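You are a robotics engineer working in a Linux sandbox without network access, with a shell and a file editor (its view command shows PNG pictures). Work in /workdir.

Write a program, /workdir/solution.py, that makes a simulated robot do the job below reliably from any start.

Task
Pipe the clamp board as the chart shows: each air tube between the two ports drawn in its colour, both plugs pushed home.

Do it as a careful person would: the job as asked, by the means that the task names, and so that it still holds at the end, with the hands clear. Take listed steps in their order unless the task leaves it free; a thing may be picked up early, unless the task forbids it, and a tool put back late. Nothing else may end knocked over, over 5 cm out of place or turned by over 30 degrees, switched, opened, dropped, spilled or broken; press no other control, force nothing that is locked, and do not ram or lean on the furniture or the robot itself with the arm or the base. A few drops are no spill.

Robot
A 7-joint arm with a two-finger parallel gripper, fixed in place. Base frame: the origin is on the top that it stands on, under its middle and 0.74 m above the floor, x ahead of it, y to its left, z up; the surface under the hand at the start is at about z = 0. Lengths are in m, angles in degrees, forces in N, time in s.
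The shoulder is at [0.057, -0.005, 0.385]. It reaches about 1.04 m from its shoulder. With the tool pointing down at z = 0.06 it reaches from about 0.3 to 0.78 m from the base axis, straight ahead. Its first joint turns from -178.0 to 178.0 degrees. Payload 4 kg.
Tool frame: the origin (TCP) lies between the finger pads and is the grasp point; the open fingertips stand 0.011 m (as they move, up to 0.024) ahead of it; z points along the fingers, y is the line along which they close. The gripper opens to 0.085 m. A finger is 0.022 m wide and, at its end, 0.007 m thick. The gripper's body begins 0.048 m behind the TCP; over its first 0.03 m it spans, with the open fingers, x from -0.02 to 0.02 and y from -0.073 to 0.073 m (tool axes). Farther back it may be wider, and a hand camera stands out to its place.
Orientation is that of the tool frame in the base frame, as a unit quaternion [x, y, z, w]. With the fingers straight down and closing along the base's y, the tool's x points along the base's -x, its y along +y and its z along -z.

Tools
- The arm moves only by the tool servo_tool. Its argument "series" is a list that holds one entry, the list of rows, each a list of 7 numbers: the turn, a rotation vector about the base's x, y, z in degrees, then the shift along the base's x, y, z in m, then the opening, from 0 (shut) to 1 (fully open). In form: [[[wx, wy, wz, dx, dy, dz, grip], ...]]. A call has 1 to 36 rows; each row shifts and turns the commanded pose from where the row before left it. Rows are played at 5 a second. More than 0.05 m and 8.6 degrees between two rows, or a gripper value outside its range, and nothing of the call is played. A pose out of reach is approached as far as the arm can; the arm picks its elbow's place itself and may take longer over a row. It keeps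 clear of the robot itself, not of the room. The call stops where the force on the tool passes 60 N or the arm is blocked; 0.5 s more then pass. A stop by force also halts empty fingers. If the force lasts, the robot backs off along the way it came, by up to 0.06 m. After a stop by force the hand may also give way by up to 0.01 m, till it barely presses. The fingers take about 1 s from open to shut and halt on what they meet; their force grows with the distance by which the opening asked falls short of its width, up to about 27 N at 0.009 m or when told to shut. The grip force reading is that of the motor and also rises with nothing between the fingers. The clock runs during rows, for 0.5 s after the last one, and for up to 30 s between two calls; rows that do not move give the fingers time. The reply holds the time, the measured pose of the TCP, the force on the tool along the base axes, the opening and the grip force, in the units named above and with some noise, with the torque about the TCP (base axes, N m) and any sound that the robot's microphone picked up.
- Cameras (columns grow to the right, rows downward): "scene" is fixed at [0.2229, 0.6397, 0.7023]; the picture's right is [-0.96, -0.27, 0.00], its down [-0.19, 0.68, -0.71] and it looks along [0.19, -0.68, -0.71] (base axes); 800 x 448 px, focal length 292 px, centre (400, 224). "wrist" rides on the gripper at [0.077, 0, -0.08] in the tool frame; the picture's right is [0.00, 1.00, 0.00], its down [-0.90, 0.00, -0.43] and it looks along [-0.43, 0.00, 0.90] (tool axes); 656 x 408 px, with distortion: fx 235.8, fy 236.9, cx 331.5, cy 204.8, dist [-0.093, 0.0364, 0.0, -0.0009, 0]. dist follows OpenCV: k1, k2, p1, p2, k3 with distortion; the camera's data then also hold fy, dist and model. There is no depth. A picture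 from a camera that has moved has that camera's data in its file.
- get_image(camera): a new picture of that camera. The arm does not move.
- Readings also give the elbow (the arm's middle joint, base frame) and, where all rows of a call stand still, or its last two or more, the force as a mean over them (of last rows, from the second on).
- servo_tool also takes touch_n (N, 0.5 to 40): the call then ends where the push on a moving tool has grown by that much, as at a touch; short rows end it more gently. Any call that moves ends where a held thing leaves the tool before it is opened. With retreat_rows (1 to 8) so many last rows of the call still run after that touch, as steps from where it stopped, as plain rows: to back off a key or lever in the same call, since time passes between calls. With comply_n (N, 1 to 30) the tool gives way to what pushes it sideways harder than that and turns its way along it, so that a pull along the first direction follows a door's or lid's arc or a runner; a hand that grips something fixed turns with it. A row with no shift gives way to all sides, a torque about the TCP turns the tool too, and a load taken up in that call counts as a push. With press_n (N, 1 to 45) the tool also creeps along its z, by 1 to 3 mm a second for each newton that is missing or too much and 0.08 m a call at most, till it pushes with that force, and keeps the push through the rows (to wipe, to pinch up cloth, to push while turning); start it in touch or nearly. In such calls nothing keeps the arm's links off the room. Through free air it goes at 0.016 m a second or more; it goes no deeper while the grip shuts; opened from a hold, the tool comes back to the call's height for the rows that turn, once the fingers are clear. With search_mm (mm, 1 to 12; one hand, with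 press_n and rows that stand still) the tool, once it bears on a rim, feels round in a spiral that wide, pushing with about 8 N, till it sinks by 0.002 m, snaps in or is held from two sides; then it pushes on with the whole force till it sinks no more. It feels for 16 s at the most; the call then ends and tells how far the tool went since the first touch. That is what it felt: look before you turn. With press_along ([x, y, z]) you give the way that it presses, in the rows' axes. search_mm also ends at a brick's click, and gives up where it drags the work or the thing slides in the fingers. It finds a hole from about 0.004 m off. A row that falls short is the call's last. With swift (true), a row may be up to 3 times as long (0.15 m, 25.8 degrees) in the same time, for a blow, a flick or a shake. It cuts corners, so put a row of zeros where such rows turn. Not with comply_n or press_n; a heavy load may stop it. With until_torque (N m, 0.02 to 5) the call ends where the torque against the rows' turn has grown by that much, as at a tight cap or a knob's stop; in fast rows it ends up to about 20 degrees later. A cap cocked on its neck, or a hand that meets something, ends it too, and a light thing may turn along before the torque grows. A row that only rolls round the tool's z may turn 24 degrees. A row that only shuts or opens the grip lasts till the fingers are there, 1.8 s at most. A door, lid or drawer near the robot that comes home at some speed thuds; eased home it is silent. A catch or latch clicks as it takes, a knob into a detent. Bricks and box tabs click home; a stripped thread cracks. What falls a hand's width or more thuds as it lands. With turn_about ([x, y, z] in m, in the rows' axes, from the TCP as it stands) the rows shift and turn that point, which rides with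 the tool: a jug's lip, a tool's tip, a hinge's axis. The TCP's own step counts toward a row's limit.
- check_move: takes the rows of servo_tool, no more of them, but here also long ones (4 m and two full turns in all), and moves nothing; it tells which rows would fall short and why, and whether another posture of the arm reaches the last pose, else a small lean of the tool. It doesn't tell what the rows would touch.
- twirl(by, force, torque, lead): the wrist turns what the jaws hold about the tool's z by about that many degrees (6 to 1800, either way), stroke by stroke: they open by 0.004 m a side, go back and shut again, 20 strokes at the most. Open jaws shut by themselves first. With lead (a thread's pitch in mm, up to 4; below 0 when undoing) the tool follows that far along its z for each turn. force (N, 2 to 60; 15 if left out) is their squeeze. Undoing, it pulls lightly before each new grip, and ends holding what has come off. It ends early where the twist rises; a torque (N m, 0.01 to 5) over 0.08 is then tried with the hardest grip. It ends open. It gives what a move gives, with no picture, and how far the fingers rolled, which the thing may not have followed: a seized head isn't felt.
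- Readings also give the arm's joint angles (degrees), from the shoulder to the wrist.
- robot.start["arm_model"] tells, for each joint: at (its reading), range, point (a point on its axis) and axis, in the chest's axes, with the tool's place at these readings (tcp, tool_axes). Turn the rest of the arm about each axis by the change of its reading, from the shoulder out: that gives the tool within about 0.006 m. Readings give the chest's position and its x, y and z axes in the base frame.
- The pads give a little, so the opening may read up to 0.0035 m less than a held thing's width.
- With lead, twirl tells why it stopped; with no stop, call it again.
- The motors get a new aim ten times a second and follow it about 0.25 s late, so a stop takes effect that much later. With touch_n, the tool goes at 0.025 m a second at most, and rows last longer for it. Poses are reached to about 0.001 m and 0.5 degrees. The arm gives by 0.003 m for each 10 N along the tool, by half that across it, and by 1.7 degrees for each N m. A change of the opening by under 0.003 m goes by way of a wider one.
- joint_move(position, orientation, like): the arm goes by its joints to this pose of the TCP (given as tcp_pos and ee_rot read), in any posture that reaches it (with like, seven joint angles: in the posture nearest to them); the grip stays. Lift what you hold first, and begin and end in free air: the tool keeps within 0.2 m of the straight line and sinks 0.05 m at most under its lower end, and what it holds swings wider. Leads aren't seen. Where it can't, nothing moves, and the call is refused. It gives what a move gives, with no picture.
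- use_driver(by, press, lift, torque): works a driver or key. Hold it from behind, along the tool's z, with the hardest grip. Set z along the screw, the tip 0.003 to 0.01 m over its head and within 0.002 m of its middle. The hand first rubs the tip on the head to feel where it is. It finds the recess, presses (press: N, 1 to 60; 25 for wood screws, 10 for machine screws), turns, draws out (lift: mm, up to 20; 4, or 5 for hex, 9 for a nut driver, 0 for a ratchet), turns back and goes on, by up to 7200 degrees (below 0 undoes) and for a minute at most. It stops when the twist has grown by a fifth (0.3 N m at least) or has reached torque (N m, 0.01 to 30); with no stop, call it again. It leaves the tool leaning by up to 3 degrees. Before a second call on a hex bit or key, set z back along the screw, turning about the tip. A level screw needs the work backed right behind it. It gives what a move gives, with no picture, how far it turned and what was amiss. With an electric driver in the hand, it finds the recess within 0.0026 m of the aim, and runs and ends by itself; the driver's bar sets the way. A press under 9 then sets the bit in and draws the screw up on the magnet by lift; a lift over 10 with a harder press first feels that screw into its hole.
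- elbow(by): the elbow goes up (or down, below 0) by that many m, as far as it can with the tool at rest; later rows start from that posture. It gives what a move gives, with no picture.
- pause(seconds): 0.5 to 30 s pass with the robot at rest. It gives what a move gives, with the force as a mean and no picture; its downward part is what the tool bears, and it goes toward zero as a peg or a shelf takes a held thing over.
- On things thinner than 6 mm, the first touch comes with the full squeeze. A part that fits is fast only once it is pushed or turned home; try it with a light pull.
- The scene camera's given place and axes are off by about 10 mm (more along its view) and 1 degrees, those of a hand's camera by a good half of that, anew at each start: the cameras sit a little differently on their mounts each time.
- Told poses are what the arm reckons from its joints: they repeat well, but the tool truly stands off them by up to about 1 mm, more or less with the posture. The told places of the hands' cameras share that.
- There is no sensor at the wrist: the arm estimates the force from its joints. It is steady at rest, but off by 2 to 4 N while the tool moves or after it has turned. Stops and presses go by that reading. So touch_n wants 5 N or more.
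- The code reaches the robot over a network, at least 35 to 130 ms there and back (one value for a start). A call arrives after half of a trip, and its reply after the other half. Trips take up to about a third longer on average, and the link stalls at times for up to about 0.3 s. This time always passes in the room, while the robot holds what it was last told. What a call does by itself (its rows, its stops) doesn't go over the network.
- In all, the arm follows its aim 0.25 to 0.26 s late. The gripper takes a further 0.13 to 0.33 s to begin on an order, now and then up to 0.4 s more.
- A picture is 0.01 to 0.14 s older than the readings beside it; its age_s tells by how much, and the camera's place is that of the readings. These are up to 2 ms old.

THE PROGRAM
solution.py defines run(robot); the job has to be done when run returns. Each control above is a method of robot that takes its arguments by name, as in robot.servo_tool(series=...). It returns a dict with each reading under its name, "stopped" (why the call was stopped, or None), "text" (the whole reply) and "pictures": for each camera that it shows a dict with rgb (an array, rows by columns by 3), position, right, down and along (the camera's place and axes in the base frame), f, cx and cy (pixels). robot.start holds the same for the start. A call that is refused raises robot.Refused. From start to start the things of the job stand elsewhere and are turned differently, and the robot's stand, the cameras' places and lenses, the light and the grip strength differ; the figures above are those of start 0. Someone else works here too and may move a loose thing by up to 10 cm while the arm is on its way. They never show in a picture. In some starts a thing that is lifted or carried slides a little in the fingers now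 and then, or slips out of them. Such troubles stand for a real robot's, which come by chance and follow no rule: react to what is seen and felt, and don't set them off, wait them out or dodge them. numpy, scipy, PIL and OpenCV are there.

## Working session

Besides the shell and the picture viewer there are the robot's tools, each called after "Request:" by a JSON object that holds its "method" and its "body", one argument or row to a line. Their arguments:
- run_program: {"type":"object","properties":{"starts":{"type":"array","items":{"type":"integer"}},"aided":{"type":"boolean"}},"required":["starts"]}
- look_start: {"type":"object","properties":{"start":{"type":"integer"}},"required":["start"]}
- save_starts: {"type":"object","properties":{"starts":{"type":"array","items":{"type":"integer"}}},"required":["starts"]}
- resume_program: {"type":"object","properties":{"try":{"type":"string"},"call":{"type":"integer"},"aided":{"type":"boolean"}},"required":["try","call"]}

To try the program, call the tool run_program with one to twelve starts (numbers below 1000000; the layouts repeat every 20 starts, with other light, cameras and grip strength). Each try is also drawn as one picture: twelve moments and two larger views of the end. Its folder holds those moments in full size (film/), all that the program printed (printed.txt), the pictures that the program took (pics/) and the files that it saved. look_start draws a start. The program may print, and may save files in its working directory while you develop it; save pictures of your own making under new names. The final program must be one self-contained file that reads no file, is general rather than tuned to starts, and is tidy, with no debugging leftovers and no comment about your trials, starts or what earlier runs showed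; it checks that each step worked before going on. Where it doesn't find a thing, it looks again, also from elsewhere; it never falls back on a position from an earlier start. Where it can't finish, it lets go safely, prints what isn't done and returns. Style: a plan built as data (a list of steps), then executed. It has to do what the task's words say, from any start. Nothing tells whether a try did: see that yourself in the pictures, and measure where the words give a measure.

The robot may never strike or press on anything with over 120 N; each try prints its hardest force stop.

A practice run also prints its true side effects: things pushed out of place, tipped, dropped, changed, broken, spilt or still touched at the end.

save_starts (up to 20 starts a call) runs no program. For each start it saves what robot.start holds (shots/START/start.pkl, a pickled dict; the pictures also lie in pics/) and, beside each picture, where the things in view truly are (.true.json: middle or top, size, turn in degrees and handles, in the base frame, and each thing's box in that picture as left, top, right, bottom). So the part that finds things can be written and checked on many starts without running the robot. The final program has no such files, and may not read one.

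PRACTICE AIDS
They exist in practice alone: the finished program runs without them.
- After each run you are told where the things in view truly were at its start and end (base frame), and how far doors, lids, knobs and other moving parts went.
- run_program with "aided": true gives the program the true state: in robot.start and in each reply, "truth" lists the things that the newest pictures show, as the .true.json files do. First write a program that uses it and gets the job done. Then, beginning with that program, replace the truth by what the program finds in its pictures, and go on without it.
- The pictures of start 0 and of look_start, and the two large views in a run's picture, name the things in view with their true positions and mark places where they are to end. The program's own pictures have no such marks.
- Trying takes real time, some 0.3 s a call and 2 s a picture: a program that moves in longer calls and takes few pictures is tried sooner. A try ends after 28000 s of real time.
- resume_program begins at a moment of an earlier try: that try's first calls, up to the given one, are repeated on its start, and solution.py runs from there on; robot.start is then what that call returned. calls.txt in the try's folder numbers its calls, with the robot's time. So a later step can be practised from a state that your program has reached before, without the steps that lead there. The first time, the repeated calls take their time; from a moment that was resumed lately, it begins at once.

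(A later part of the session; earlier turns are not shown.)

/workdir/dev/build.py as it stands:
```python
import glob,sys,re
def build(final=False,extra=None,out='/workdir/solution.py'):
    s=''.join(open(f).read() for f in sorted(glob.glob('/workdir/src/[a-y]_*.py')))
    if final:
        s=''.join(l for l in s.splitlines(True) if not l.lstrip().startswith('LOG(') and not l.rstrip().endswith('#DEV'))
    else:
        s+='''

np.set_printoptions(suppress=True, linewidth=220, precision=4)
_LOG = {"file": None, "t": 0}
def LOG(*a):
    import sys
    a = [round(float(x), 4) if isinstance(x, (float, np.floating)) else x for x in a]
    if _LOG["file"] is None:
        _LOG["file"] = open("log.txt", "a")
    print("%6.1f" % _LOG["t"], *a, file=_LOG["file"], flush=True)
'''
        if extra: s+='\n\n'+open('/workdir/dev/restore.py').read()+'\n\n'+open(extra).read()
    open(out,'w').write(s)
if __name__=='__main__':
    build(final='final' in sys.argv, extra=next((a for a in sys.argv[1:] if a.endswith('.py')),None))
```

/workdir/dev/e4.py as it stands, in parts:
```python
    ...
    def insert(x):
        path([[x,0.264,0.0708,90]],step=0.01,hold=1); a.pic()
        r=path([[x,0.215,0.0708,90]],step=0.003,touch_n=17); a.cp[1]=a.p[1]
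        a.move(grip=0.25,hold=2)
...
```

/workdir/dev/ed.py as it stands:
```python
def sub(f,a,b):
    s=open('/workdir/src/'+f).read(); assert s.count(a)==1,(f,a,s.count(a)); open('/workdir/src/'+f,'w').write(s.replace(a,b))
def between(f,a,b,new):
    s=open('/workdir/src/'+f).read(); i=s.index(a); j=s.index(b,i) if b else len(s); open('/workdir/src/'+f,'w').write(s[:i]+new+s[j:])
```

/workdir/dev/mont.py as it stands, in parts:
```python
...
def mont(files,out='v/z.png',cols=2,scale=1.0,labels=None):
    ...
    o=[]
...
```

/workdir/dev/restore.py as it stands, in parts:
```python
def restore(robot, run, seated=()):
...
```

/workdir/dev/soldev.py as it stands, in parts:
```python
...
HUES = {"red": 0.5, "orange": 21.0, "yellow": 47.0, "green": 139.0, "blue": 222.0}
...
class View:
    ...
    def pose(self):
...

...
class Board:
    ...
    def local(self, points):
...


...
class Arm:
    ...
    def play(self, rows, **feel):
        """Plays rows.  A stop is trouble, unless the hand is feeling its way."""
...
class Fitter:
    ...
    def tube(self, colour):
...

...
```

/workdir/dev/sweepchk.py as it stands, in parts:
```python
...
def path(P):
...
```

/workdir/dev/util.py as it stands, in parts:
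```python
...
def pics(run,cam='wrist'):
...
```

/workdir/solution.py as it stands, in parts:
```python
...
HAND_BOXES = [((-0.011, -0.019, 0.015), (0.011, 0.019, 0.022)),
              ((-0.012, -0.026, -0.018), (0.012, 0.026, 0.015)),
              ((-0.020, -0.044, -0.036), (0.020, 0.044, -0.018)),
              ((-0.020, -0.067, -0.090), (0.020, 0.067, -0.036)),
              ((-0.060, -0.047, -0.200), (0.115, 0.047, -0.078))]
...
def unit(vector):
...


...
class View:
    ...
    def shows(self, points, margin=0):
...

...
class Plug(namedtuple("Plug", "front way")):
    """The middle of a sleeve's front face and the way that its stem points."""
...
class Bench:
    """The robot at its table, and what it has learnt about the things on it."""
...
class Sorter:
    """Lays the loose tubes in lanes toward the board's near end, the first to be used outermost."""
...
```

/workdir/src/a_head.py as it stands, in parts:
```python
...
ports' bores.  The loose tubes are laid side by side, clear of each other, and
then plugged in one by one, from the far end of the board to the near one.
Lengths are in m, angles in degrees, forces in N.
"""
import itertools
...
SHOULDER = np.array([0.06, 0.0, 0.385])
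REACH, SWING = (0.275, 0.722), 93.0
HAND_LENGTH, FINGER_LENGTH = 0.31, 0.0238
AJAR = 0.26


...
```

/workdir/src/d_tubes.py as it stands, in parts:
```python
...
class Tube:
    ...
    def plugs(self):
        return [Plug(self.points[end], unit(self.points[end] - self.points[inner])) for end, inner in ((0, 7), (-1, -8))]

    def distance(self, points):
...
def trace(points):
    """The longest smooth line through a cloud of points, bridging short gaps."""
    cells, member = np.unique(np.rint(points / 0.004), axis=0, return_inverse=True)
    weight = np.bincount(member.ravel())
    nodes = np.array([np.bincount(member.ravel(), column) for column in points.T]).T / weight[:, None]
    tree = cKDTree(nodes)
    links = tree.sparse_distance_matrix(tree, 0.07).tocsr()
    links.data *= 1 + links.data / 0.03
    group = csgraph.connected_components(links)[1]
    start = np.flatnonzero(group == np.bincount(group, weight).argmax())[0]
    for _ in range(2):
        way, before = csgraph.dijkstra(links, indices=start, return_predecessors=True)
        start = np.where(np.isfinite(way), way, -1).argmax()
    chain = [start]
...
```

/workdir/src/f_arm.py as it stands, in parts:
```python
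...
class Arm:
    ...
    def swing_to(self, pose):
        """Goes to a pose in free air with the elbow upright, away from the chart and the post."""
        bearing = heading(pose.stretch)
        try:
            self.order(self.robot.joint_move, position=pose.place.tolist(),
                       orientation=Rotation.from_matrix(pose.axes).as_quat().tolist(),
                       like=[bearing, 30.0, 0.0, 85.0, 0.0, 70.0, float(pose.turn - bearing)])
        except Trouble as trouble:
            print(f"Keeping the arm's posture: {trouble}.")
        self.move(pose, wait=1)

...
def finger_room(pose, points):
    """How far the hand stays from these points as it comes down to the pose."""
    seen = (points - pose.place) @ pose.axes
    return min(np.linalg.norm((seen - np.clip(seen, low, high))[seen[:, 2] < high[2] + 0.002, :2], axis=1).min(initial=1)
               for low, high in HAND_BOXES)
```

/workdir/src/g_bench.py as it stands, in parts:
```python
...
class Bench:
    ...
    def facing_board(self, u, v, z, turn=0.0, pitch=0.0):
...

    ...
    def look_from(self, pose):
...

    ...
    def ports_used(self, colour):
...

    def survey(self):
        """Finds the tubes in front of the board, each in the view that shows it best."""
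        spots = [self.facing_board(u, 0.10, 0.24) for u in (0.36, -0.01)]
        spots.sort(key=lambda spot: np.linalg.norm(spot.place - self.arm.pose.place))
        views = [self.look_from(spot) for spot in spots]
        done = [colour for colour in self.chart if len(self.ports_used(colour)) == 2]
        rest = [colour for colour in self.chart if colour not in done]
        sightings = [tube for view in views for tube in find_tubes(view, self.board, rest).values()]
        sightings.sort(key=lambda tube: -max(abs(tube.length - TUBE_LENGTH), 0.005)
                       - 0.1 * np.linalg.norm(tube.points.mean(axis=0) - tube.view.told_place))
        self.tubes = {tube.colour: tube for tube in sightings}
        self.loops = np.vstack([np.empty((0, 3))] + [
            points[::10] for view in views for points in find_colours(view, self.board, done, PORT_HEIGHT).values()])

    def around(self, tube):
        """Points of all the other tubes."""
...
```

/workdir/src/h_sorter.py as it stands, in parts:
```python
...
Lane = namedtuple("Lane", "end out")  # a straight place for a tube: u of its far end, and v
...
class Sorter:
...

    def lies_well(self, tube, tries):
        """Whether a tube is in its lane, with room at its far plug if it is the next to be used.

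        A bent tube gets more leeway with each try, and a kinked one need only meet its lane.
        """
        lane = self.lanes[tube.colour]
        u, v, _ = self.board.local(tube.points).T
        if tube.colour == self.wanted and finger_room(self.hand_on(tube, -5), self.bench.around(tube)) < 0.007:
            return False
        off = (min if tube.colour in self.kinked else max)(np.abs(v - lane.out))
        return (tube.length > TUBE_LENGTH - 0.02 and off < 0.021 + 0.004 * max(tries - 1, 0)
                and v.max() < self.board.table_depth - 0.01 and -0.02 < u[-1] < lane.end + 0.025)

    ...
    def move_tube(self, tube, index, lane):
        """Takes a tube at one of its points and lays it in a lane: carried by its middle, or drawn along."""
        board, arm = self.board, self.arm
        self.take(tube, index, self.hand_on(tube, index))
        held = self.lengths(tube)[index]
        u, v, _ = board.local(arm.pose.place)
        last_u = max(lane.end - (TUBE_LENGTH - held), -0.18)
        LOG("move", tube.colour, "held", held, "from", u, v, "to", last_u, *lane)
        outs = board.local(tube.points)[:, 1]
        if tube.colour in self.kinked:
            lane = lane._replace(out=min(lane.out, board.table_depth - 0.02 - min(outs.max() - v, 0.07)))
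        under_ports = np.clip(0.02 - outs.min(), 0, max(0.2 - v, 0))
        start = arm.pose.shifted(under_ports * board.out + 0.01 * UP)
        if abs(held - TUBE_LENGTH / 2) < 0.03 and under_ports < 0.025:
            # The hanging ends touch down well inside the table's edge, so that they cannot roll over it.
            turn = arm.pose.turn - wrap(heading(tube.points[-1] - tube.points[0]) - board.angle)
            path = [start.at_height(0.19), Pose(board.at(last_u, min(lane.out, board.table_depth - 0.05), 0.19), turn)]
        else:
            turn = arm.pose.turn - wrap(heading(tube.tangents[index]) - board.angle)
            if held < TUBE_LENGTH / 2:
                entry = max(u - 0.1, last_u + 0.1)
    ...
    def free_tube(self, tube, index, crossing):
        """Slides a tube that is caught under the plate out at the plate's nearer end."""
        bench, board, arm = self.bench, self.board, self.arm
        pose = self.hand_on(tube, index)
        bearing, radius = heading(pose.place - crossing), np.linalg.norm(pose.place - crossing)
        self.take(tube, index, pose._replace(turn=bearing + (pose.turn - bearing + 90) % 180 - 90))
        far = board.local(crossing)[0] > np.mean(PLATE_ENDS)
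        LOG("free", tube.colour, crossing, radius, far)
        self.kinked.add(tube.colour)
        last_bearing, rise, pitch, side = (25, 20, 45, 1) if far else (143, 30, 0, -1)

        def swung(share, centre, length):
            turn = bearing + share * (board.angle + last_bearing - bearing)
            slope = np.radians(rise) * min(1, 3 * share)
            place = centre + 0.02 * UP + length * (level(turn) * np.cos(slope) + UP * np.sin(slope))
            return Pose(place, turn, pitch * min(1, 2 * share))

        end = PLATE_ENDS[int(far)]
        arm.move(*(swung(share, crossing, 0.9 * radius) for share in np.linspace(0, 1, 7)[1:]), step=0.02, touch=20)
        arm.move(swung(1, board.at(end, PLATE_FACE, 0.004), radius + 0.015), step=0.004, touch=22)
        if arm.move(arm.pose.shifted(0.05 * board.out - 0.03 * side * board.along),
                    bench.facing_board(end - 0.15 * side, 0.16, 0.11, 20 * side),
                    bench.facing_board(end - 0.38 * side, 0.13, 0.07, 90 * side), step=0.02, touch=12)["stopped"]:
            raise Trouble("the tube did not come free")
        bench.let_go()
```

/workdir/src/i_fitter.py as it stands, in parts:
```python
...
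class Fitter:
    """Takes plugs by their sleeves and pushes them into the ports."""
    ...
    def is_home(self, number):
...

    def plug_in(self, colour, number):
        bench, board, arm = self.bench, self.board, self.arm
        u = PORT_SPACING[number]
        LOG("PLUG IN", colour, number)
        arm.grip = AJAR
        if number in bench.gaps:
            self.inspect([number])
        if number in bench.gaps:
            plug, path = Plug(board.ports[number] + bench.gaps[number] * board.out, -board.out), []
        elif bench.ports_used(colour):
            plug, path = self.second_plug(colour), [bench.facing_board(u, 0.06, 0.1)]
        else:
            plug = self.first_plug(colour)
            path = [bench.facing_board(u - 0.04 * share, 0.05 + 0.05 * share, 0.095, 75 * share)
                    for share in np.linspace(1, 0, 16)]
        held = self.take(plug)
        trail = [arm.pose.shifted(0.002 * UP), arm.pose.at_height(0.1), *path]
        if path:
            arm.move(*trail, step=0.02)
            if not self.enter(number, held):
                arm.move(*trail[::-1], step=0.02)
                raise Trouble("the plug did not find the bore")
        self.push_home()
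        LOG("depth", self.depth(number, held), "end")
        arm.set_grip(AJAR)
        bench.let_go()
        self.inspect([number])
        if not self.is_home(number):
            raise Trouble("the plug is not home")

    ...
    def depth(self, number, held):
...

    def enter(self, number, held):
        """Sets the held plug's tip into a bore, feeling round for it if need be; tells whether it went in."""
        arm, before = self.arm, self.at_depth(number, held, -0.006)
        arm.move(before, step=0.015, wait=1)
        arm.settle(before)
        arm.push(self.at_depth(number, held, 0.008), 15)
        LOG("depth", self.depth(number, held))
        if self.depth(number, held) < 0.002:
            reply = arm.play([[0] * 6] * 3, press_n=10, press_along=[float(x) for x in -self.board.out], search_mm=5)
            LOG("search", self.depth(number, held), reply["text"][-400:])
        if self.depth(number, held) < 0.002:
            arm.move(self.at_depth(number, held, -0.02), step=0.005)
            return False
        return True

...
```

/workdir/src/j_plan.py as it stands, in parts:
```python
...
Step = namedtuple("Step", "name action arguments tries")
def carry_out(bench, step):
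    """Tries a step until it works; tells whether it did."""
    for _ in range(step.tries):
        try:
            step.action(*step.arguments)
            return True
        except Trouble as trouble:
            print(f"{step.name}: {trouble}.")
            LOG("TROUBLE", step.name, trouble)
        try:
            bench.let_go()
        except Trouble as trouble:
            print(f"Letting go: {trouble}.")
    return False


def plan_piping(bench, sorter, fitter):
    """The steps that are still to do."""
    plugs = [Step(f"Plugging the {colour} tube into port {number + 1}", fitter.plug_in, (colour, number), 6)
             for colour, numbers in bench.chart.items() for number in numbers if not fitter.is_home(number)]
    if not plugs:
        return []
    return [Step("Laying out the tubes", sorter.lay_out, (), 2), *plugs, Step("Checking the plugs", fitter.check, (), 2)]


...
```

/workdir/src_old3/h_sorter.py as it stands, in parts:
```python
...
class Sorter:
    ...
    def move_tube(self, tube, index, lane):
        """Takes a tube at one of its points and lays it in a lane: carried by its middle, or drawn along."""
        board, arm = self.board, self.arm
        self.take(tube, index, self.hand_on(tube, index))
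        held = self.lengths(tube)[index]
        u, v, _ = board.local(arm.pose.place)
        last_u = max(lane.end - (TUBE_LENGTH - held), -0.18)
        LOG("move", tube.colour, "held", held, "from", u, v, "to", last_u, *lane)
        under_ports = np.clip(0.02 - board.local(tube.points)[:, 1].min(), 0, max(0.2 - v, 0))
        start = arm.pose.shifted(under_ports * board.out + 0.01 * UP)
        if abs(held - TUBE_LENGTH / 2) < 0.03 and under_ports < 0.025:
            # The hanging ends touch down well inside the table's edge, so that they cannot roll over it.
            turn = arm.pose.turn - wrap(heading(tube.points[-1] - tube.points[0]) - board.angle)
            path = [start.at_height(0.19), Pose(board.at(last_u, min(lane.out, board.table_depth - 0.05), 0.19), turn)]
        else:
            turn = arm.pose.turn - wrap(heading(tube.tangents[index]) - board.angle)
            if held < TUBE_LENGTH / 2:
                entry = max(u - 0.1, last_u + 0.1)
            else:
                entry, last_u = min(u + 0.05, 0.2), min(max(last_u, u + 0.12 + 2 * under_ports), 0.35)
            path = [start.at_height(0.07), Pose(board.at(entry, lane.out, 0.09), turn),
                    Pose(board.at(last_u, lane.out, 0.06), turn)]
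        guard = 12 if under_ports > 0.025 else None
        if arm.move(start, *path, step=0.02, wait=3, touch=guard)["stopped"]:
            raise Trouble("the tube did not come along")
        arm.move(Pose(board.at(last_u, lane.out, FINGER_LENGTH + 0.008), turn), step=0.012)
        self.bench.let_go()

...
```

Request:
{"method": "resume_program", "body": {
  "try": "033_start137",
  "call": 152,
  "aided": true
}}

```text
start 137: the program ran to its end; ended at 381 s after 77 calls; force stops 0; side effects: none; picture: runs/035_start137/film.png
truly, at the start (base frame, m): green air tube middle [0.796, 0.334, 0.006]; green tube plug middle [0.973, 0.283, 0.005], turned 68.0 degrees; green tube plug middle [0.641, 0.432, 0.005], turned 137.0 degrees; red air tube middle [0.357, 0.271, 0.004]; red tube plug middle [0.544, 0.264, 0.005], turned -89.0 degrees; red tube plug middle [0.171, 0.286, 0.005], turned 80.0 degrees; orange air tube middle [0.752, 0.351, 0.004]; orange tube plug middle [0.938, 0.351, 0.005], turned -92.0 degrees; orange tube plug middle [0.565, 0.356, 0.005], turned 75.0 degrees; yellow air tube middle [0.301, 0.205, 0.007]; yellow tube plug middle [0.479, 0.247, 0.005], turned 96.0 degrees; yellow tube plug middle [0.15, 0.109, 0.026], turned -43.0 degrees; blue air tube middle [0.707, 0.28, 0.004]; blue tube plug middle [0.89, 0.24, 0.005], turned -99.0 degrees; blue tube plug middle [0.526, 0.327, 0.005], turned 73.0 degrees
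truly, at the end (base frame, m): green air tube middle [0.754, 0.332, 0.006]; green tube plug middle [0.936, 0.29, 0.005], turned -103.0 degrees; green tube plug middle [0.578, 0.395, 0.005], turned 69.0 degrees; red air tube middle [0.212, 0.41, 0.004]; red tube plug middle [0.398, 0.415, 0.005], turned 93.0 degrees; red tube plug middle [0.026, 0.431, 0.005], turned -100.0 degrees; orange air tube middle [0.752, 0.35, 0.004]; orange tube plug middle [0.939, 0.351, 0.005], turned -93.0 degrees; orange tube plug middle [0.565, 0.355, 0.005], turned 85.0 degrees; yellow air tube middle [0.47, 0.359, 0.006]; yellow tube plug middle [0.653, 0.39, 0.009], turned 99.0 degrees; yellow tube plug middle [0.293, 0.309, 0.005], turned -67.0 degrees; blue air tube middle [0.13, 0.339, 0.004]; blue tube plug middle [0.317, 0.336, 0.005], turned 92.0 degrees; blue tube plug middle [-0.057, 0.342, 0.005], turned -93.0 degrees
30 [1, 2, 4, 5, 3, 6, 20, 34, 39, 35, 23, 12, 6, 2, 2, 3, 5, 7, 5, 0, 3, 3, 0, 2, 2, 1, 4, 4, 2, 1] [[0.0427 0.0432 0.004 ]
 [0.128  0.1267 0.004 ]
 [0.406  0.1318 0.004 ]]
0.0056
31 [9, 8, 4, 2, 2, 2, 9, 18, 23, 22, 17, 10, 4, 1, 0, 1, 3, 4, 1, 2, 5, 6, 5, 2, 0, 1, 4, 5, 3, 0] [[0.0218 0.0691 0.004 ]
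 [0.1306 0.1277 0.004 ]
 [0.4041 0.158  0.004 ]]
0.0052
31 [7, 7, 4, 3, 2, 1, 9, 17, 22, 21, 17, 10, 5, 0, 2, 0, 3, 4, 1, 3, 6, 6, 4, 2, 1, 2, 5, 6, 4, 1] [[0.0201 0.0695 0.004 ]
 [0.1303 0.1259 0.004 ]
 [0.4038 0.1605 0.004 ]]
0.0056
31 [6, 6, 4, 3, 2, 1, 9, 17, 22, 21, 16, 9, 3, 1, 2, 1, 2, 3, 1, 2, 4, 6, 5, 3, 1, 2, 5, 6, 3, 0] [[0.019  0.0714 0.004 ]
 [0.1302 0.1255 0.004 ]
 [0.4031 0.1611 0.004 ]]
0.0056
31 [7, 7, 4, 2, 1, 1, 8, 16, 21, 20, 14, 8, 3, 1, 2, 0, 2, 4, 1, 3, 6, 7, 5, 3, 1, 1, 4, 5, 3, 1] [[0.0186 0.0727 0.004 ]
 [0.1305 0.125  0.004 ]
 [0.4029 0.1621 0.004 ]]
```

```bash
cd /workdir; python3 -c "
import sys; sys.path.insert(0,'dev')
from util import *
mont([cv2.imread(f'runs/033_start{s}/film.png')[600:860,780:1220] for s in (137,117,115,135)],cols=2,scale=1.5)"
```

```text
(no output)
```

View /workdir/v/z.png

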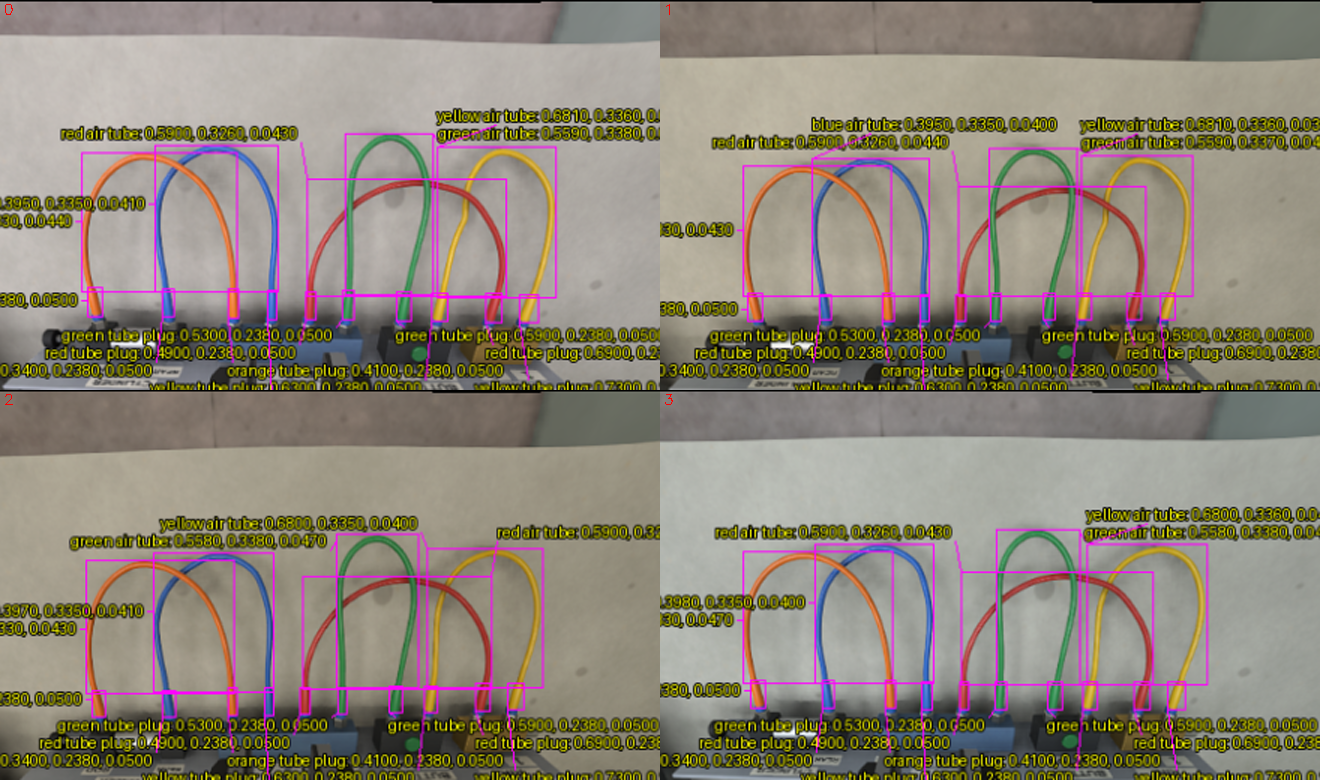

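```bash
cd /workdir; python3 - <<'E'
import sys; sys.path.insert(0,'dev')
from ed import *
sub('h_sorter.py','''        outs = board.local(tube.points)[:, 1]
        if tube.colour in self.kinked:
            lane = lane._replace(out=min(lane.out, board.table_depth - 0.02 - min(outs.max() - v, 0.07)))
        under_ports = np.clip(0.02 - outs.min(), 0, max(0.2 - v, 0))
''','''        under_ports = np.clip(0.02 - board.local(tube.points)[:, 1].min(), 0, max(0.2 - v, 0))
''')
sub('h_sorter.py','''        self.kinked.add(tube.colour)
''','''        self.note_kink(tube.colour)
''')
sub('h_sorter.py','''    def lies_well(self''','''    def note_kink(self, colour):
        """A kinked tube rolls as it is put down, so it gives up the lane at the table's edge."""
        first, second = list(self.lanes)[:2]
        if colour == first and colour not in self.kinked:
            self.lanes[first], self.lanes[second] = Lane(0.2, self.ready_out), Lane(0.06, self.lanes[first].out)
        self.kinked.add(colour)

    def lies_well(self''')
E
python3 dev/build.py
```

```text
(no output)
```

Request:
{"method": "run_program", "body": {
  "starts": [157,177,197,217]
}}

```text
start 157: the program ran to its end; ended at 1079 s after 683 calls; force stops 0; side effects: none; picture: runs/036_start157/film.png
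truly, at the start (base frame, m): green air tube middle [0.796, 0.334, 0.006]; green tube plug middle [0.973, 0.283, 0.005], turned 68.0 degrees; green tube plug middle [0.641, 0.432, 0.005], turned 137.0 degrees; red air tube middle [0.357, 0.271, 0.004]; red tube plug middle [0.544, 0.264, 0.005], turned -89.0 degrees; red tube plug middle [0.171, 0.286, 0.005], turned 80.0 degrees; orange air tube middle [0.752, 0.351, 0.004]; orange tube plug middle [0.565, 0.356, 0.005], turned 75.0 degrees; yellow air tube middle [0.301, 0.205, 0.007]; yellow tube plug middle [0.479, 0.247, 0.005], turned 96.0 degrees; yellow tube plug middle [0.15, 0.109, 0.026], turned -43.0 degrees; blue air tube middle [0.707, 0.28, 0.004]; blue tube plug middle [0.89, 0.24, 0.005], turned -99.0 degrees; blue tube plug middle [0.526, 0.327, 0.005], turned 73.0 degrees
truly, at the end (base frame, m): green air tube middle [0.56, 0.337, 0.047]; green tube plug middle [0.59, 0.238, 0.05], turned 179.0 degrees; green tube plug middle [0.53, 0.238, 0.05], turned -4.0 degrees; red air tube middle [0.59, 0.326, 0.045]; red tube plug middle [0.69, 0.238, 0.05], turned 23.0 degrees; red tube plug middle [0.49, 0.238, 0.05], turned -2.0 degrees; orange air tube middle [0.335, 0.333, 0.046]; orange tube plug middle [0.41, 0.238, 0.05], turned 180.0 degrees; orange tube plug middle [0.26, 0.238, 0.05], turned -180.0 degrees; yellow air tube middle [0.681, 0.336, 0.04]; yellow tube plug middle [0.73, 0.238, 0.05], turned -179.0 degrees; yellow tube plug middle [0.63, 0.238, 0.05], turned -177.0 degrees; blue air tube middle [0.395, 0.336, 0.043]; blue tube plug middle [0.45, 0.238, 0.05], turned 176.0 degrees; blue tube plug middle [0.34, 0.238, 0.05], turned -5.0 degrees
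All tubes are plugged in as the chart shows.

start 177: the program ran to its end; ended at 1152 s after 723 calls; force stops 0; side effects: none; picture: runs/036_start177/film.png
truly, at the start (base frame, m): green air tube middle [0.796, 0.334, 0.006]; green tube plug middle [0.973, 0.283, 0.005], turned 68.0 degrees; green tube plug middle [0.641, 0.432, 0.005], turned 137.0 degrees; red air tube middle [0.357, 0.271, 0.004]; red tube plug middle [0.544, 0.264, 0.005], turned -89.0 degrees; red tube plug middle [0.171, 0.286, 0.005], turned 80.0 degrees; orange air tube middle [0.752, 0.351, 0.004]; orange tube plug middle [0.938, 0.351, 0.005], turned -92.0 degrees; orange tube plug middle [0.565, 0.356, 0.005], turned 75.0 degrees; yellow air tube middle [0.301, 0.205, 0.007]; yellow tube plug middle [0.479, 0.247, 0.005], turned 96.0 degrees; yellow tube plug middle [0.15, 0.109, 0.026], turned -43.0 degrees; blue air tube middle [0.707, 0.28, 0.004]; blue tube plug middle [0.89, 0.24, 0.005], turned -99.0 degrees; blue tube plug middle [0.526, 0.327, 0.005], turned 73.0 degrees
truly, at the end (base frame, m): green air tube middle [0.56, 0.338, 0.046]; green tube plug middle [0.59, 0.238, 0.05], turned 179.0 degrees; green tube plug middle [0.53, 0.238, 0.05], turned -179.0 degrees; red air tube middle [0.59, 0.326, 0.044]; red tube plug middle [0.69, 0.238, 0.05], turned 0.0 degrees; red tube plug middle [0.49, 0.238, 0.05], turned -2.0 degrees; orange air tube middle [0.335, 0.333, 0.045]; orange tube plug middle [0.41, 0.238, 0.05], turned -180.0 degrees; orange tube plug middle [0.26, 0.238, 0.05], turned 180.0 degrees; yellow air tube middle [0.682, 0.336, 0.038]; yellow tube plug middle [0.73, 0.238, 0.05], turned -180.0 degrees; yellow tube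 plug middle [0.63, 0.238, 0.05], turned 179.0 degrees; blue air tube middle [0.395, 0.335, 0.041]; blue tube plug middle [0.45, 0.238, 0.05], turned 3.0 degrees; blue tube plug middle [0.34, 0.238, 0.05], turned -1.0 degrees
Plugging the red tube into port 9: a move stopped: stopped in row 8: the held thing left the tool; the commanded pose is now the measured one.
All tubes are plugged in as the chart shows.

start 197: the program ran to its end; ended at 1208 s after 766 calls; force stops 0; side effects: none; picture: runs/036_start197/film.png
truly, at the start (base frame, m): green air tube middle [0.796, 0.334, 0.006]; green tube plug middle [0.973, 0.283, 0.005], turned 68.0 degrees; green tube plug middle [0.641, 0.432, 0.005], turned 137.0 degrees; red air tube middle [0.357, 0.271, 0.004]; red tube plug middle [0.544, 0.264, 0.005], turned -89.0 degrees; red tube plug middle [0.171, 0.286, 0.005], turned 80.0 degrees; orange air tube middle [0.752, 0.351, 0.004]; orange tube plug middle [0.938, 0.351, 0.005], turned -92.0 degrees; orange tube plug middle [0.565, 0.356, 0.005], turned 75.0 degrees; yellow air tube middle [0.301, 0.205, 0.007]; yellow tube plug middle [0.479, 0.247, 0.005], turned 96.0 degrees; yellow tube plug middle [0.15, 0.109, 0.026], turned -43.0 degrees; blue air tube middle [0.707, 0.28, 0.004]; blue tube plug middle [0.89, 0.24, 0.005], turned -99.0 degrees; blue tube plug middle [0.526, 0.327, 0.005], turned 73.0 degrees
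truly, at the end (base frame, m): green air tube middle [0.558, 0.338, 0.046]; green tube plug middle [0.59, 0.238, 0.05], turned -180.0 degrees; green tube plug middle [0.53, 0.238, 0.05], turned -180.0 degrees; red air tube middle [0.59, 0.326, 0.045]; red tube plug middle [0.69, 0.238, 0.05], turned 139.0 degrees; red tube plug middle [0.49, 0.238, 0.05], turned -4.0 degrees; orange air tube middle [0.335, 0.333, 0.044]; orange tube plug middle [0.41, 0.238, 0.05], turned -180.0 degrees; orange tube plug middle [0.26, 0.238, 0.05], turned -180.0 degrees; yellow air tube middle [0.675, 0.334, 0.043]; yellow tube plug middle [0.73, 0.238, 0.05], turned 1.0 degrees; yellow tube plug middle [0.63, 0.238, 0.05], turned 0.0 degrees; blue air tube middle [0.395, 0.335, 0.042]; blue tube plug middle [0.45, 0.238, 0.05], turned 26.0 degrees; blue tube plug middle [0.34, 0.238, 0.05], turned -1.0 degrees
Plugging the yellow tube into port 8: a move stopped: stopped in row 10: the held thing left the tool; the commanded pose is now the measured one.
Plugging the blue tube into port 2: a move stopped: stopped in row 11: the held thing left the tool; the commanded pose is now the measured one.
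All tubes are plugged in as the chart shows.

start 217: the program ran to its end; ended at 1167 s after 720 calls; force stops 0; side effects: none; picture: runs/036_start217/film.png
truly, at the start (base frame, m): green air tube middle [0.796, 0.334, 0.006]; green tube plug middle [0.973, 0.283, 0.005], turned 68.0 degrees; green tube plug middle [0.641, 0.432, 0.005], turned 137.0 degrees; red air tube middle [0.357, 0.271, 0.004]; red tube plug middle [0.544, 0.264, 0.005], turned -89.0 degrees; red tube plug middle [0.171, 0.286, 0.005], turned 80.0 degrees; orange air tube middle [0.752, 0.351, 0.004]; orange tube plug middle [0.938, 0.351, 0.005], turned -92.0 degrees; orange tube plug middle [0.565, 0.356, 0.005], turned 75.0 degrees; yellow air tube middle [0.301, 0.205, 0.007]; yellow tube plug middle [0.479, 0.247, 0.005], turned 96.0 degrees; yellow tube plug middle [0.15, 0.109, 0.026], turned -43.0 degrees; blue air tube middle [0.707, 0.28, 0.004]; blue tube plug middle [0.89, 0.24, 0.005], turned -99.0 degrees; blue tube plug middle [0.526, 0.327, 0.005], turned 73.0 degrees
truly, at the end (base frame, m): green air tube middle [0.558, 0.338, 0.045]; green tube plug middle [0.59, 0.238, 0.05], turned -179.0 degrees; green tube plug middle [0.53, 0.238, 0.05], turned 180.0 degrees; red air tube middle [0.59, 0.326, 0.043]; red tube plug middle [0.69, 0.238, 0.05], turned 171.0 degrees; red tube plug middle [0.49, 0.238, 0.05], turned -3.0 degrees; orange air tube middle [0.335, 0.333, 0.044]; orange tube plug middle [0.41, 0.238, 0.05], turned -179.0 degrees; orange tube plug middle [0.26, 0.238, 0.05], turned 180.0 degrees; yellow air tube middle [0.682, 0.336, 0.038]; yellow tube plug middle [0.73, 0.238, 0.05], turned -179.0 degrees; yellow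 tube plug middle [0.63, 0.238, 0.05], turned 180.0 degrees; blue air tube middle [0.395, 0.335, 0.042]; blue tube plug middle [0.45, 0.238, 0.05], turned -174.0 degrees; blue tube plug middle [0.34, 0.238, 0.05], turned -2.0 degrees
All tubes are plugged in as the chart shows.
```

```bash
cd /workdir; python3 dev/elb.py 036 | grep -A2 -e ^chart -e ^post; python3 dev/rep.py 036 | cut -c1-330; python3 -c "
import sys; sys.path.insert(0,'dev')
from util import *
ims=[];lab=[]
for s in (157,177,197,217):
    P=[p for p in pics(f'036_start{s}') if abs(p['position'][2]-0.32)<0.01 and p['position'][0]<0.45][7:21]
    ims+=[p['rgb'][:300,:,::-1] for p in P]; lab+=[f'{s}:'+p['file'].split('/')[-1].split('_')[0] for p in P]
mont(ims,cols=7,scale=0.4,labels=lab)"
```

```text
chart
   036_start177 538.9 st 0.721 chart 0.105 post 0.217 [0.7303 0.266  0.0707] 90.2 0.0 [0.449  0.1481 0.448 ] (22, 81, 1, 21, -1, 78, 69)
   036_start197 538.5 st 0.721 chart 0.106 post 0.217 [0.7299 0.2665 0.0699] 90.1 0.0 [0.4481 0.1511 0.4491] (22, 81, 3, 22, -3, 77, 69)
--
post
   036_start177 95.2 st 0.419 chart 0.216 post 0.086 [0.0793 0.4159 0.1205] 0.1 0.1 [0.0151 0.2719 0.7019] (101, 41, 19, 113, -25, 30, -64)
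   036_start217 100.5 st 0.420 chart 0.216 post 0.087 [0.0799 0.417  0.12  ] 0.2 0.0 [0.0171 0.2729 0.702 ] (100, 41, 19, 113, -25, 30, -64)
157 moves 12 rake 3 free 1 slip 0 trouble 0 search 0 nosnap 0 inhand 0 tailv (0.2128, 0.2277) d1 0.0035 d2 (0.0126, 0.0142) F 15 
177 moves 12 rake 3 free 1 slip 1 trouble 1 search 0 nosnap 0 inhand 0 tailv (0.2105, 0.2275) d1 0.0042 d2 (0.0128, 0.0142) F 18 [('43.5', 'green', [-0.001, -0.015])]
197 moves 12 rake 4 free 1 slip 2 trouble 2 search 1 nosnap 0 inhand 0 tailv (0.191, 0.2573) d1 -0.0014 d2 (0.0127, 0.0159) F 14 
217 moves 13 rake 3 free 1 slip 0 trouble 0 search 0 nosnap 0 inhand 0 tailv (0.2158, 0.2279) d1 0.0047 d2 (0.0127, 0.0142) F 7 
```

View /workdir/v/z.png

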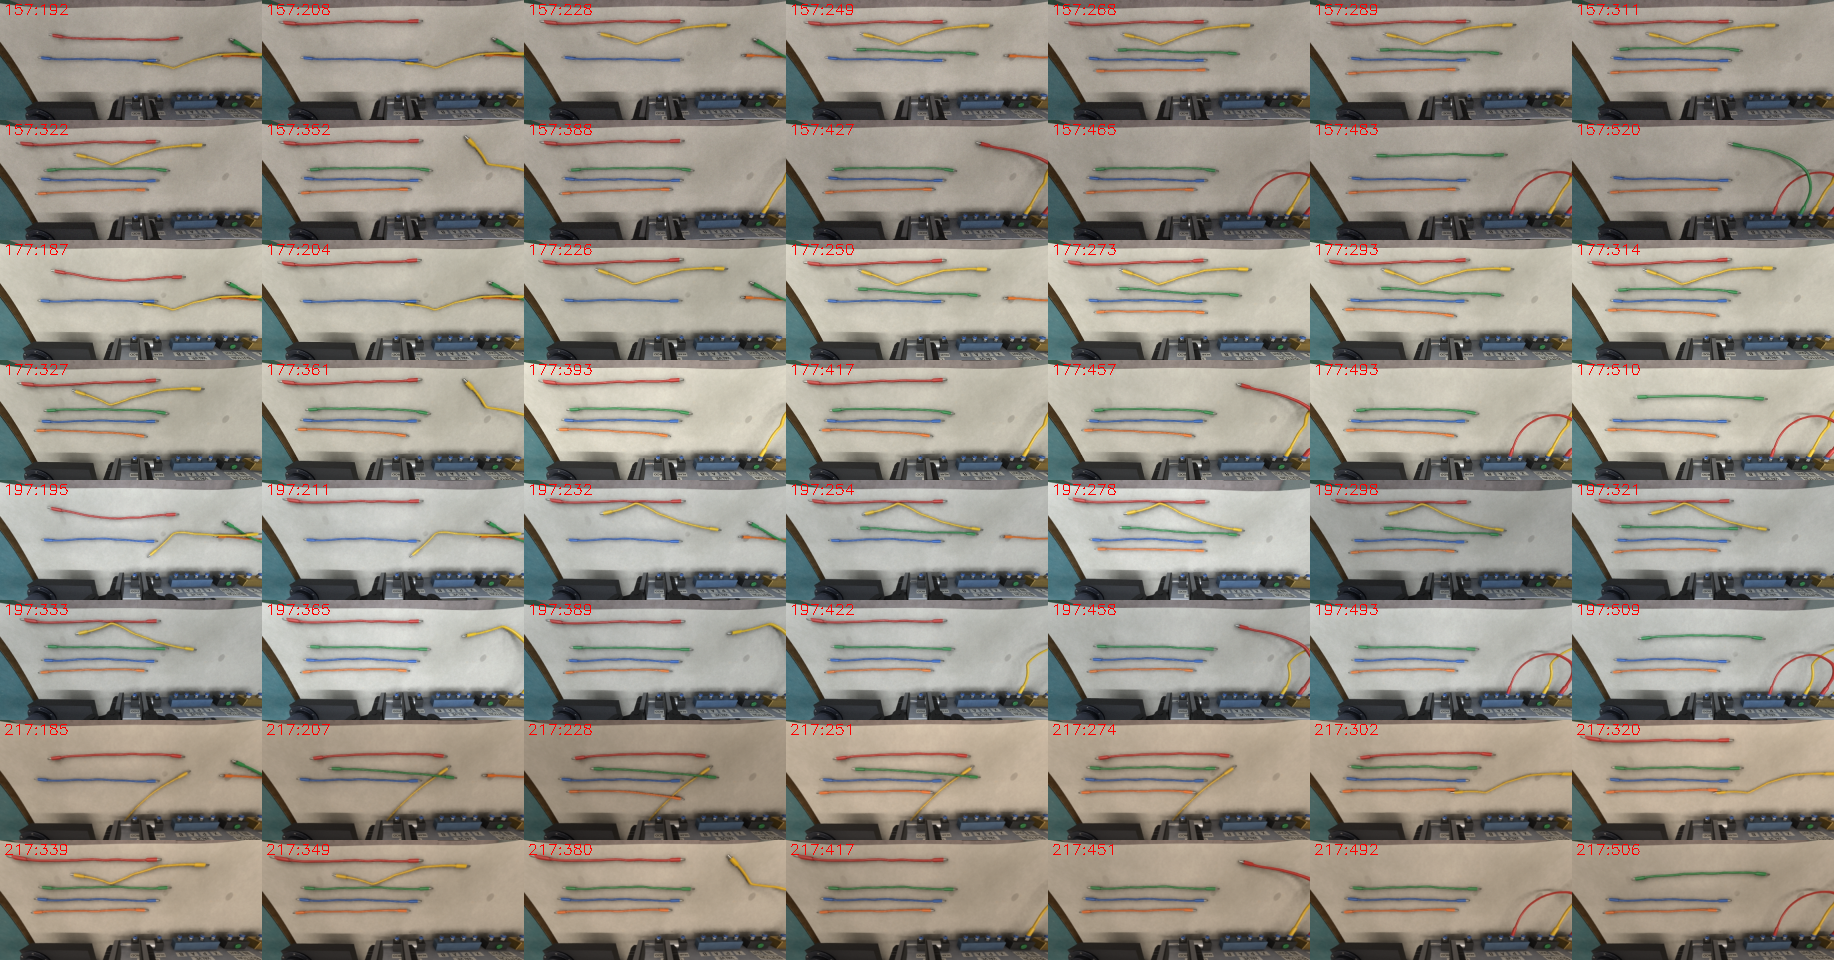

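```bash
cd /workdir; python3 - <<'E'
import sys; sys.path.insert(0,'dev')
from ed import *
between('g_bench.py','    def survey(self):','        sightings.sort(','''    def survey(self):
        """Finds the tubes in front of the board, each in the view that shows it best.

        While one is missing, more views follow: past the board's ends and under its ports.
        """
        spots = [self.facing_board(u, 0.10, 0.24) for u in (0.36, -0.01)]
        spots.sort(key=lambda spot: np.linalg.norm(spot.place - self.arm.pose.place))
        views = [self.look_from(spot) for spot in spots]
        done = [colour for colour in self.chart if len(self.ports_used(colour)) == 2]
        rest = [colour for colour in self.chart if colour not in done]
        sightings = [tube for view in views for tube in find_tubes(view, self.board, rest).values()]
        for spot in ((-0.1, 0.15, 0.24), (0.08, 0.15, 0.14, 0, -20), (0.28, 0.15, 0.14, 0, -20), (0.44, 0.06, 0.22)):
            if missing := set(rest) - {tube.colour for tube in sightings}:
                sightings += find_tubes(self.look_from(self.facing_board(*spot)), self.board, missing).values()
''')
sub('i_fitter.py','''            reply = arm.play([[0] * 6] * 3, press_n=10, press_along=[float(x) for x in -self.board.out], search_mm=5)
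            LOG("search", self.depth(number, held), reply["text"][-400:])
''','''            arm.play([[0] * 6] * 3, press_n=10, press_along=(-self.board.out).tolist(), search_mm=5)
            LOG("search", self.depth(number, held))
''')
E
cat > dev/x23.py <<'E'
def run(robot):
    global find_tubes
    bench, sorter, fitter = restore(robot, "033_start104"); board, arm = bench.board, bench.arm
    real, n = find_tubes, [0]
    def fake(view, board, colours):
        n[0] += 1; print({c: round(t.length, 3) for c, t in real(view, board, list(HUES)).items()}, [round(j) for j in arm.joints])
        return {c: t for c, t in real(view, board, colours).items() if c != "blue" or n[0] > 5}
    find_tubes = fake
    bench.survey(); print({c: t.length for c, t in bench.tubes.items()})
E
python3 dev/build.py dev/x23.py; grep -n chart runs/033_start104/log.txt | cut -c1-50; sed -n 20,28p runs/033_start104/calls.txt
```

```text
16:  33.4 chart {'yellow': [9, 7], 'red': [8, 4], 
20 31.6 s servo_tool
21 31.7 s get_image
22 33.4 s servo_tool
23 34.9 s servo_tool
24 35.8 s elbow
25 37.4 s servo_tool
26 37.5 s get_image
27 39.5 s servo_tool
28 40.5 s elbow
```

Request:
{"method": "resume_program", "body": {
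  "try": "033_start104",
  "call": 22,
  "aided": true
}}

```text
start 104: the program ran to its end; ended at 59 s after 23 calls; force stops 0; side effects: none; picture: runs/037_start104/film.png
truly, at the start (base frame, m): green air tube middle [0.723, 0.426, 0.004]; green tube plug middle [0.91, 0.426, 0.005], turned -86.0 degrees; green tube plug middle [0.536, 0.434, 0.005], turned 84.0 degrees; red air tube middle [0.217, 0.437, 0.004]; red tube plug middle [0.404, 0.449, 0.005], turned -83.0 degrees; red tube plug middle [0.03, 0.434, 0.005], turned 85.0 degrees; orange air tube middle [0.73, 0.281, 0.004]; orange tube plug middle [0.906, 0.346, 0.005], turned -59.0 degrees; orange tube plug middle [0.552, 0.222, 0.005], turned 104.0 degrees; yellow air tube middle [0.266, 0.256, 0.004]; yellow tube plug middle [0.453, 0.241, 0.005], turned -90.0 degrees; yellow tube plug middle [0.081, 0.28, 0.005], turned 79.0 degrees; blue air tube middle [0.735, 0.233, 0.006]; blue tube plug middle [0.911, 0.179, 0.005], turned -99.0 degrees; blue tube plug middle [0.585, 0.337, 0.005], turned 49.0 degrees
truly, at the end (base frame, m): green air tube middle [0.723, 0.426, 0.004]; green tube plug middle [0.91, 0.426, 0.005], turned -86.0 degrees; green tube plug middle [0.536, 0.434, 0.005], turned 84.0 degrees; red air tube middle [0.217, 0.437, 0.004]; red tube plug middle [0.404, 0.449, 0.005], turned -83.0 degrees; red tube plug middle [0.03, 0.434, 0.005], turned 85.0 degrees; orange air tube middle [0.73, 0.281, 0.004]; orange tube plug middle [0.906, 0.346, 0.005], turned -59.0 degrees; orange tube plug middle [0.552, 0.222, 0.005], turned 104.0 degrees; yellow air tube middle [0.266, 0.256, 0.004]; yellow tube plug middle [0.453, 0.241, 0.005], turned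 -90.0 degrees; yellow tube plug middle [0.081, 0.28, 0.005], turned 79.0 degrees; blue air tube middle [0.735, 0.233, 0.006]; blue tube plug middle [0.911, 0.179, 0.005], turned -99.0 degrees; blue tube plug middle [0.585, 0.337, 0.005], turned 49.0 degrees
{'red': 0.192, 'orange': 0.4, 'yellow': 0.344, 'green': 0.396, 'blue': 0.228} [71, 22, 15, 114, -8, 45, 38]
{'red': 0.396, 'orange': 0.204, 'yellow': 0.396, 'green': 0.112, 'blue': 0.224} [71, 22, 15, 114, -8, 45, 38]
{'red': 0.396, 'orange': 0.152, 'yellow': 0.4, 'blue': 0.18} [84, 24, 12, 111, -7, 46, 22]
{'red': 0.312, 'orange': 0.204, 'yellow': 0.404, 'blue': 0.3} [69, 52, 16, 82, -2, 64, 34]
{'red': 0.104, 'orange': 0.356, 'yellow': 0.336, 'green': 0.252, 'blue': 0.396} [47, 68, 4, 43, 10, 83, 43]
{'orange': 0.4, 'yellow': 0.224, 'green': 0.396, 'blue': 0.212} [24, 68, -3, 25, 3, 87, 65]
{'green': 0.396, 'red': 0.396, 'orange': 0.4, 'blue': 0.212, 'yellow': 0.396}
```

```bash
cd /workdir; python3 - <<'E'
import sys; sys.path.insert(0,'dev')
from ed import *
sub('a_head.py','''then plugged in one by one, from the far end of the board to the near one.
''','''then plugged in one by one, from the far end of the board to the near one.
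Each plug is looked at once it is in, and all of them again at the end.
''')
sub('a_head.py','''REACH, SWING = (0.275, 0.722), 93.0
HAND_LENGTH, FINGER_LENGTH = 0.31, 0.0238
AJAR = 0.26
''','''REACH = (0.275, 0.722)  # from the shoulder to the wrist
SWING = 93.0  # the wrist's greatest bearing; beyond it stands the post
HAND_LENGTH, FINGER_LENGTH = 0.31, 0.0238  # from the TCP back to the wrist and on to the shut fingertips
AJAR = 0.26  # the opening that fits round one tube
''')
between('j_plan.py','def plan_piping',None,'''def plan_looking(bench):
    return [Step("Finding the board", bench.locate_board, (), 3),
            Step("Reading the chart", bench.study_chart, (), 2)]


def plan_piping(bench, sorter, fitter):
    """The steps that are still to do."""
    plugs = [Step(f"Plugging the {colour} tube into port {number + 1}", fitter.plug_in, (colour, number), 6)
             for colour, number in fitter.open_ends()]
    if not plugs:
        return []
    return [Step("Laying out the tubes", sorter.lay_out, (), 2),
            *plugs,
            Step("Checking the plugs", fitter.check, (), 2)]


def run(robot):
    bench = Bench(robot)
    if not all(carry_out(bench, step) for step in plan_looking(bench)):
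        print("Not done: no tube is plugged in.")
        return
    sorter = Sorter(bench)
    fitter = Fitter(bench, sorter)
    for _ in range(2):
        for step in plan_piping(bench, sorter, fitter):
            carry_out(bench, step)
    carry_out(bench, Step("Standing clear", bench.travel, (bench.facing_board(0.2, 0.1, 0.3),), 2))
    missing = [f"{colour} tube at port {number + 1}" for colour, number in fitter.open_ends()]
    print(f"Not done: {', '.join(missing)}." if missing else "All tubes are plugged in as the chart shows.")
''')
sub('i_fitter.py','''    def plug_in(self, colour, number):
''','''    def open_ends(self):
        """The colour and port number of each plug that is not home."""
        return [(colour, number) for colour, numbers in self.bench.chart.items()
                for number in numbers if not self.is_home(number)]

    def plug_in(self, colour, number):
        """Brings a free plug of the tube to the port, unless one sits there, pushes it home and looks at it."""
''')
E
python3 dev/build.py final; wc solution.py; grep -n -e LOG -e DEV -e truth -e 'open(' solution.py; awk 'length>120{print FILENAME": "FNR": "length}' solution.py; python3 -m pyflakes solution.py; python3 - <<'E'
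import ast,re,collections
s=open('/workdir/solution.py').read(); t=ast.parse(s)
w=collections.Counter(re.findall(r'\w+',s))
for n in ast.walk(t):
    if isinstance(n,(ast.FunctionDef,ast.ClassDef)) and w[n.name]<2: print('unused def',n.name)
    if isinstance(n,ast.FunctionDef):
        st={x.id for x in ast.walk(n) if isinstance(x,ast.Name) and isinstance(x.ctx,ast.Store)}|{a.arg for a in n.args.args}
        ld={x.id for x in ast.walk(n) if isinstance(x,ast.Name) and isinstance(x.ctx,ast.Load)}
        if st-ld-{'_','self'}: print(n.name,st-ld-{'_','self'})
ld={x.attr for x in ast.walk(t) if isinstance(x,ast.Attribute) and isinstance(x.ctx,ast.Load)}
print({x.attr for x in ast.walk(t) if isinstance(x,ast.Attribute) and isinstance(x.ctx,ast.Store)}-ld, [k for k in w if k.isupper() and len(k)>3 and w[k]<2])
E
```

```text
 1213  6774 59666 solution.py
solution.py: 305: 121
solution.py: 601: 121
trace {'cells'}
plan_piping {'bench'}
set() ['TERM_CRITERIA_COUNT']
python3.13: No module named pyflakes
```

```bash
cd /workdir; sed -n '305p;601p' solution.py; python3 - <<'E'
import sys; sys.path.insert(0,'dev')
from ed import *
sub('d_tubes.py','''        return [Plug(self.points[end], unit(self.points[end] - self.points[inner])) for end, inner in ((0, 7), (-1, -8))]
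''','''        return [Plug(end, unit(end - inner)) for end, inner in (self.points[[0, 7]], self.points[[-1, -8]])]
''')
sub('d_tubes.py','''    cells, member = np.unique(np.rint(points / 0.004), axis=0, return_inverse=True)
    weight = np.bincount(member.ravel())
    nodes = np.array([np.bincount(member.ravel(), column) for column in points.T]).T / weight[:, None]
''','''    member = np.unique(np.rint(points / 0.004), axis=0, return_inverse=True)[1].ravel()
    weight = np.bincount(member)
    nodes = np.array([np.bincount(member, column) for column in points.T]).T / weight[:, None]
''')
sub('f_arm.py','''    return min(np.linalg.norm((seen - np.clip(seen, low, high))[seen[:, 2] < high[2] + 0.002, :2], axis=1).min(initial=1)
               for low, high in HAND_BOXES)
''','''    gaps = [(seen - np.clip(seen, low, high))[seen[:, 2] < high[2] + 0.002, :2] for low, high in HAND_BOXES]
    return np.linalg.norm(np.vstack(gaps), axis=1).min(initial=1)
''')
sub('j_plan.py','def plan_piping(bench, sorter, fitter)','def plan_piping(sorter, fitter)')
sub('j_plan.py','in plan_piping(bench, sorter, fitter)','in plan_piping(sorter, fitter)')
sub('j_plan.py','''        except Trouble as trouble:
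            print(f"{step.name}: {trouble}.")''','''        except Exception as trouble:
            print(f"{step.name}: {trouble}.")''')
sub('j_plan.py','"""Tries a step until it works; tells whether it did."""','"""Tries a step until it works, and lets go after any failure; tells whether it worked."""')
E
python3 dev/build.py final; awk 'length>120' solution.py; python3 -c "import solution"; python3 dev/off.py 030_start97:0 | tail -3 | cut -c1-150; cp solution.py final_v1.py; tail -55 solution.py
```

```text
        return [Plug(self.points[end], unit(self.points[end] - self.points[inner])) for end, inner in ((0, 7), (-1, -8))]
    return min(np.linalg.norm((seen - np.clip(seen, low, high))[seen[:, 2] < high[2] + 0.002, :2], axis=1).min(initial=1)
030_start97 ('green', 'rake') 0.9
   rake green [-1, (array([0.4651, 0.1475, 0.0263]), 30, 15), (array([0.4032, 0.1392, 0.0268]), 30, 15)]
   rake yellow [4, (array([0.1993, 0.0094, 0.0263]), 90, -35), (array([0.1993, 0.0773, 0.0263]), 90, -10)]

    def check(self):
        for numbers in ([0, 1], [2, 3, 4, 5], [6, 7], [8, 9]):
            self.inspect(numbers)


# ---------------------------------------------------------------- the plan

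Step = namedtuple("Step", "name action arguments tries")


def carry_out(bench, step):
    """Tries a step until it works, and lets go after any failure; tells whether it worked."""
    for _ in range(step.tries):
        try:
            step.action(*step.arguments)
            return True
        except Exception as trouble:
            print(f"{step.name}: {trouble}.")
        try:
            bench.let_go()
        except Trouble as trouble:
            print(f"Letting go: {trouble}.")
    return False


def plan_looking(bench):
    return [Step("Finding the board", bench.locate_board, (), 3),
            Step("Reading the chart", bench.study_chart, (), 2)]


def plan_piping(sorter, fitter):
    """The steps that are still to do."""
    plugs = [Step(f"Plugging the {colour} tube into port {number + 1}", fitter.plug_in, (colour, number), 6)
             for colour, number in fitter.open_ends()]
    if not plugs:
        return []
    return [Step("Laying out the tubes", sorter.lay_out, (), 2),
            *plugs,
            Step("Checking the plugs", fitter.check, (), 2)]


def run(robot):
    bench = Bench(robot)
    if not all(carry_out(bench, step) for step in plan_looking(bench)):
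        print("Not done: no tube is plugged in.")
        return
    sorter = Sorter(bench)
    fitter = Fitter(bench, sorter)
    for _ in range(2):
        for step in plan_piping(sorter, fitter):
            carry_out(bench, step)
    carry_out(bench, Step("Standing clear", bench.travel, (bench.facing_board(0.2, 0.1, 0.3),), 2))
    missing = [f"{colour} tube at port {number + 1}" for colour, number in fitter.open_ends()]
    print(f"Not done: {', '.join(missing)}." if missing else "All tubes are plugged in as the chart shows.")
```

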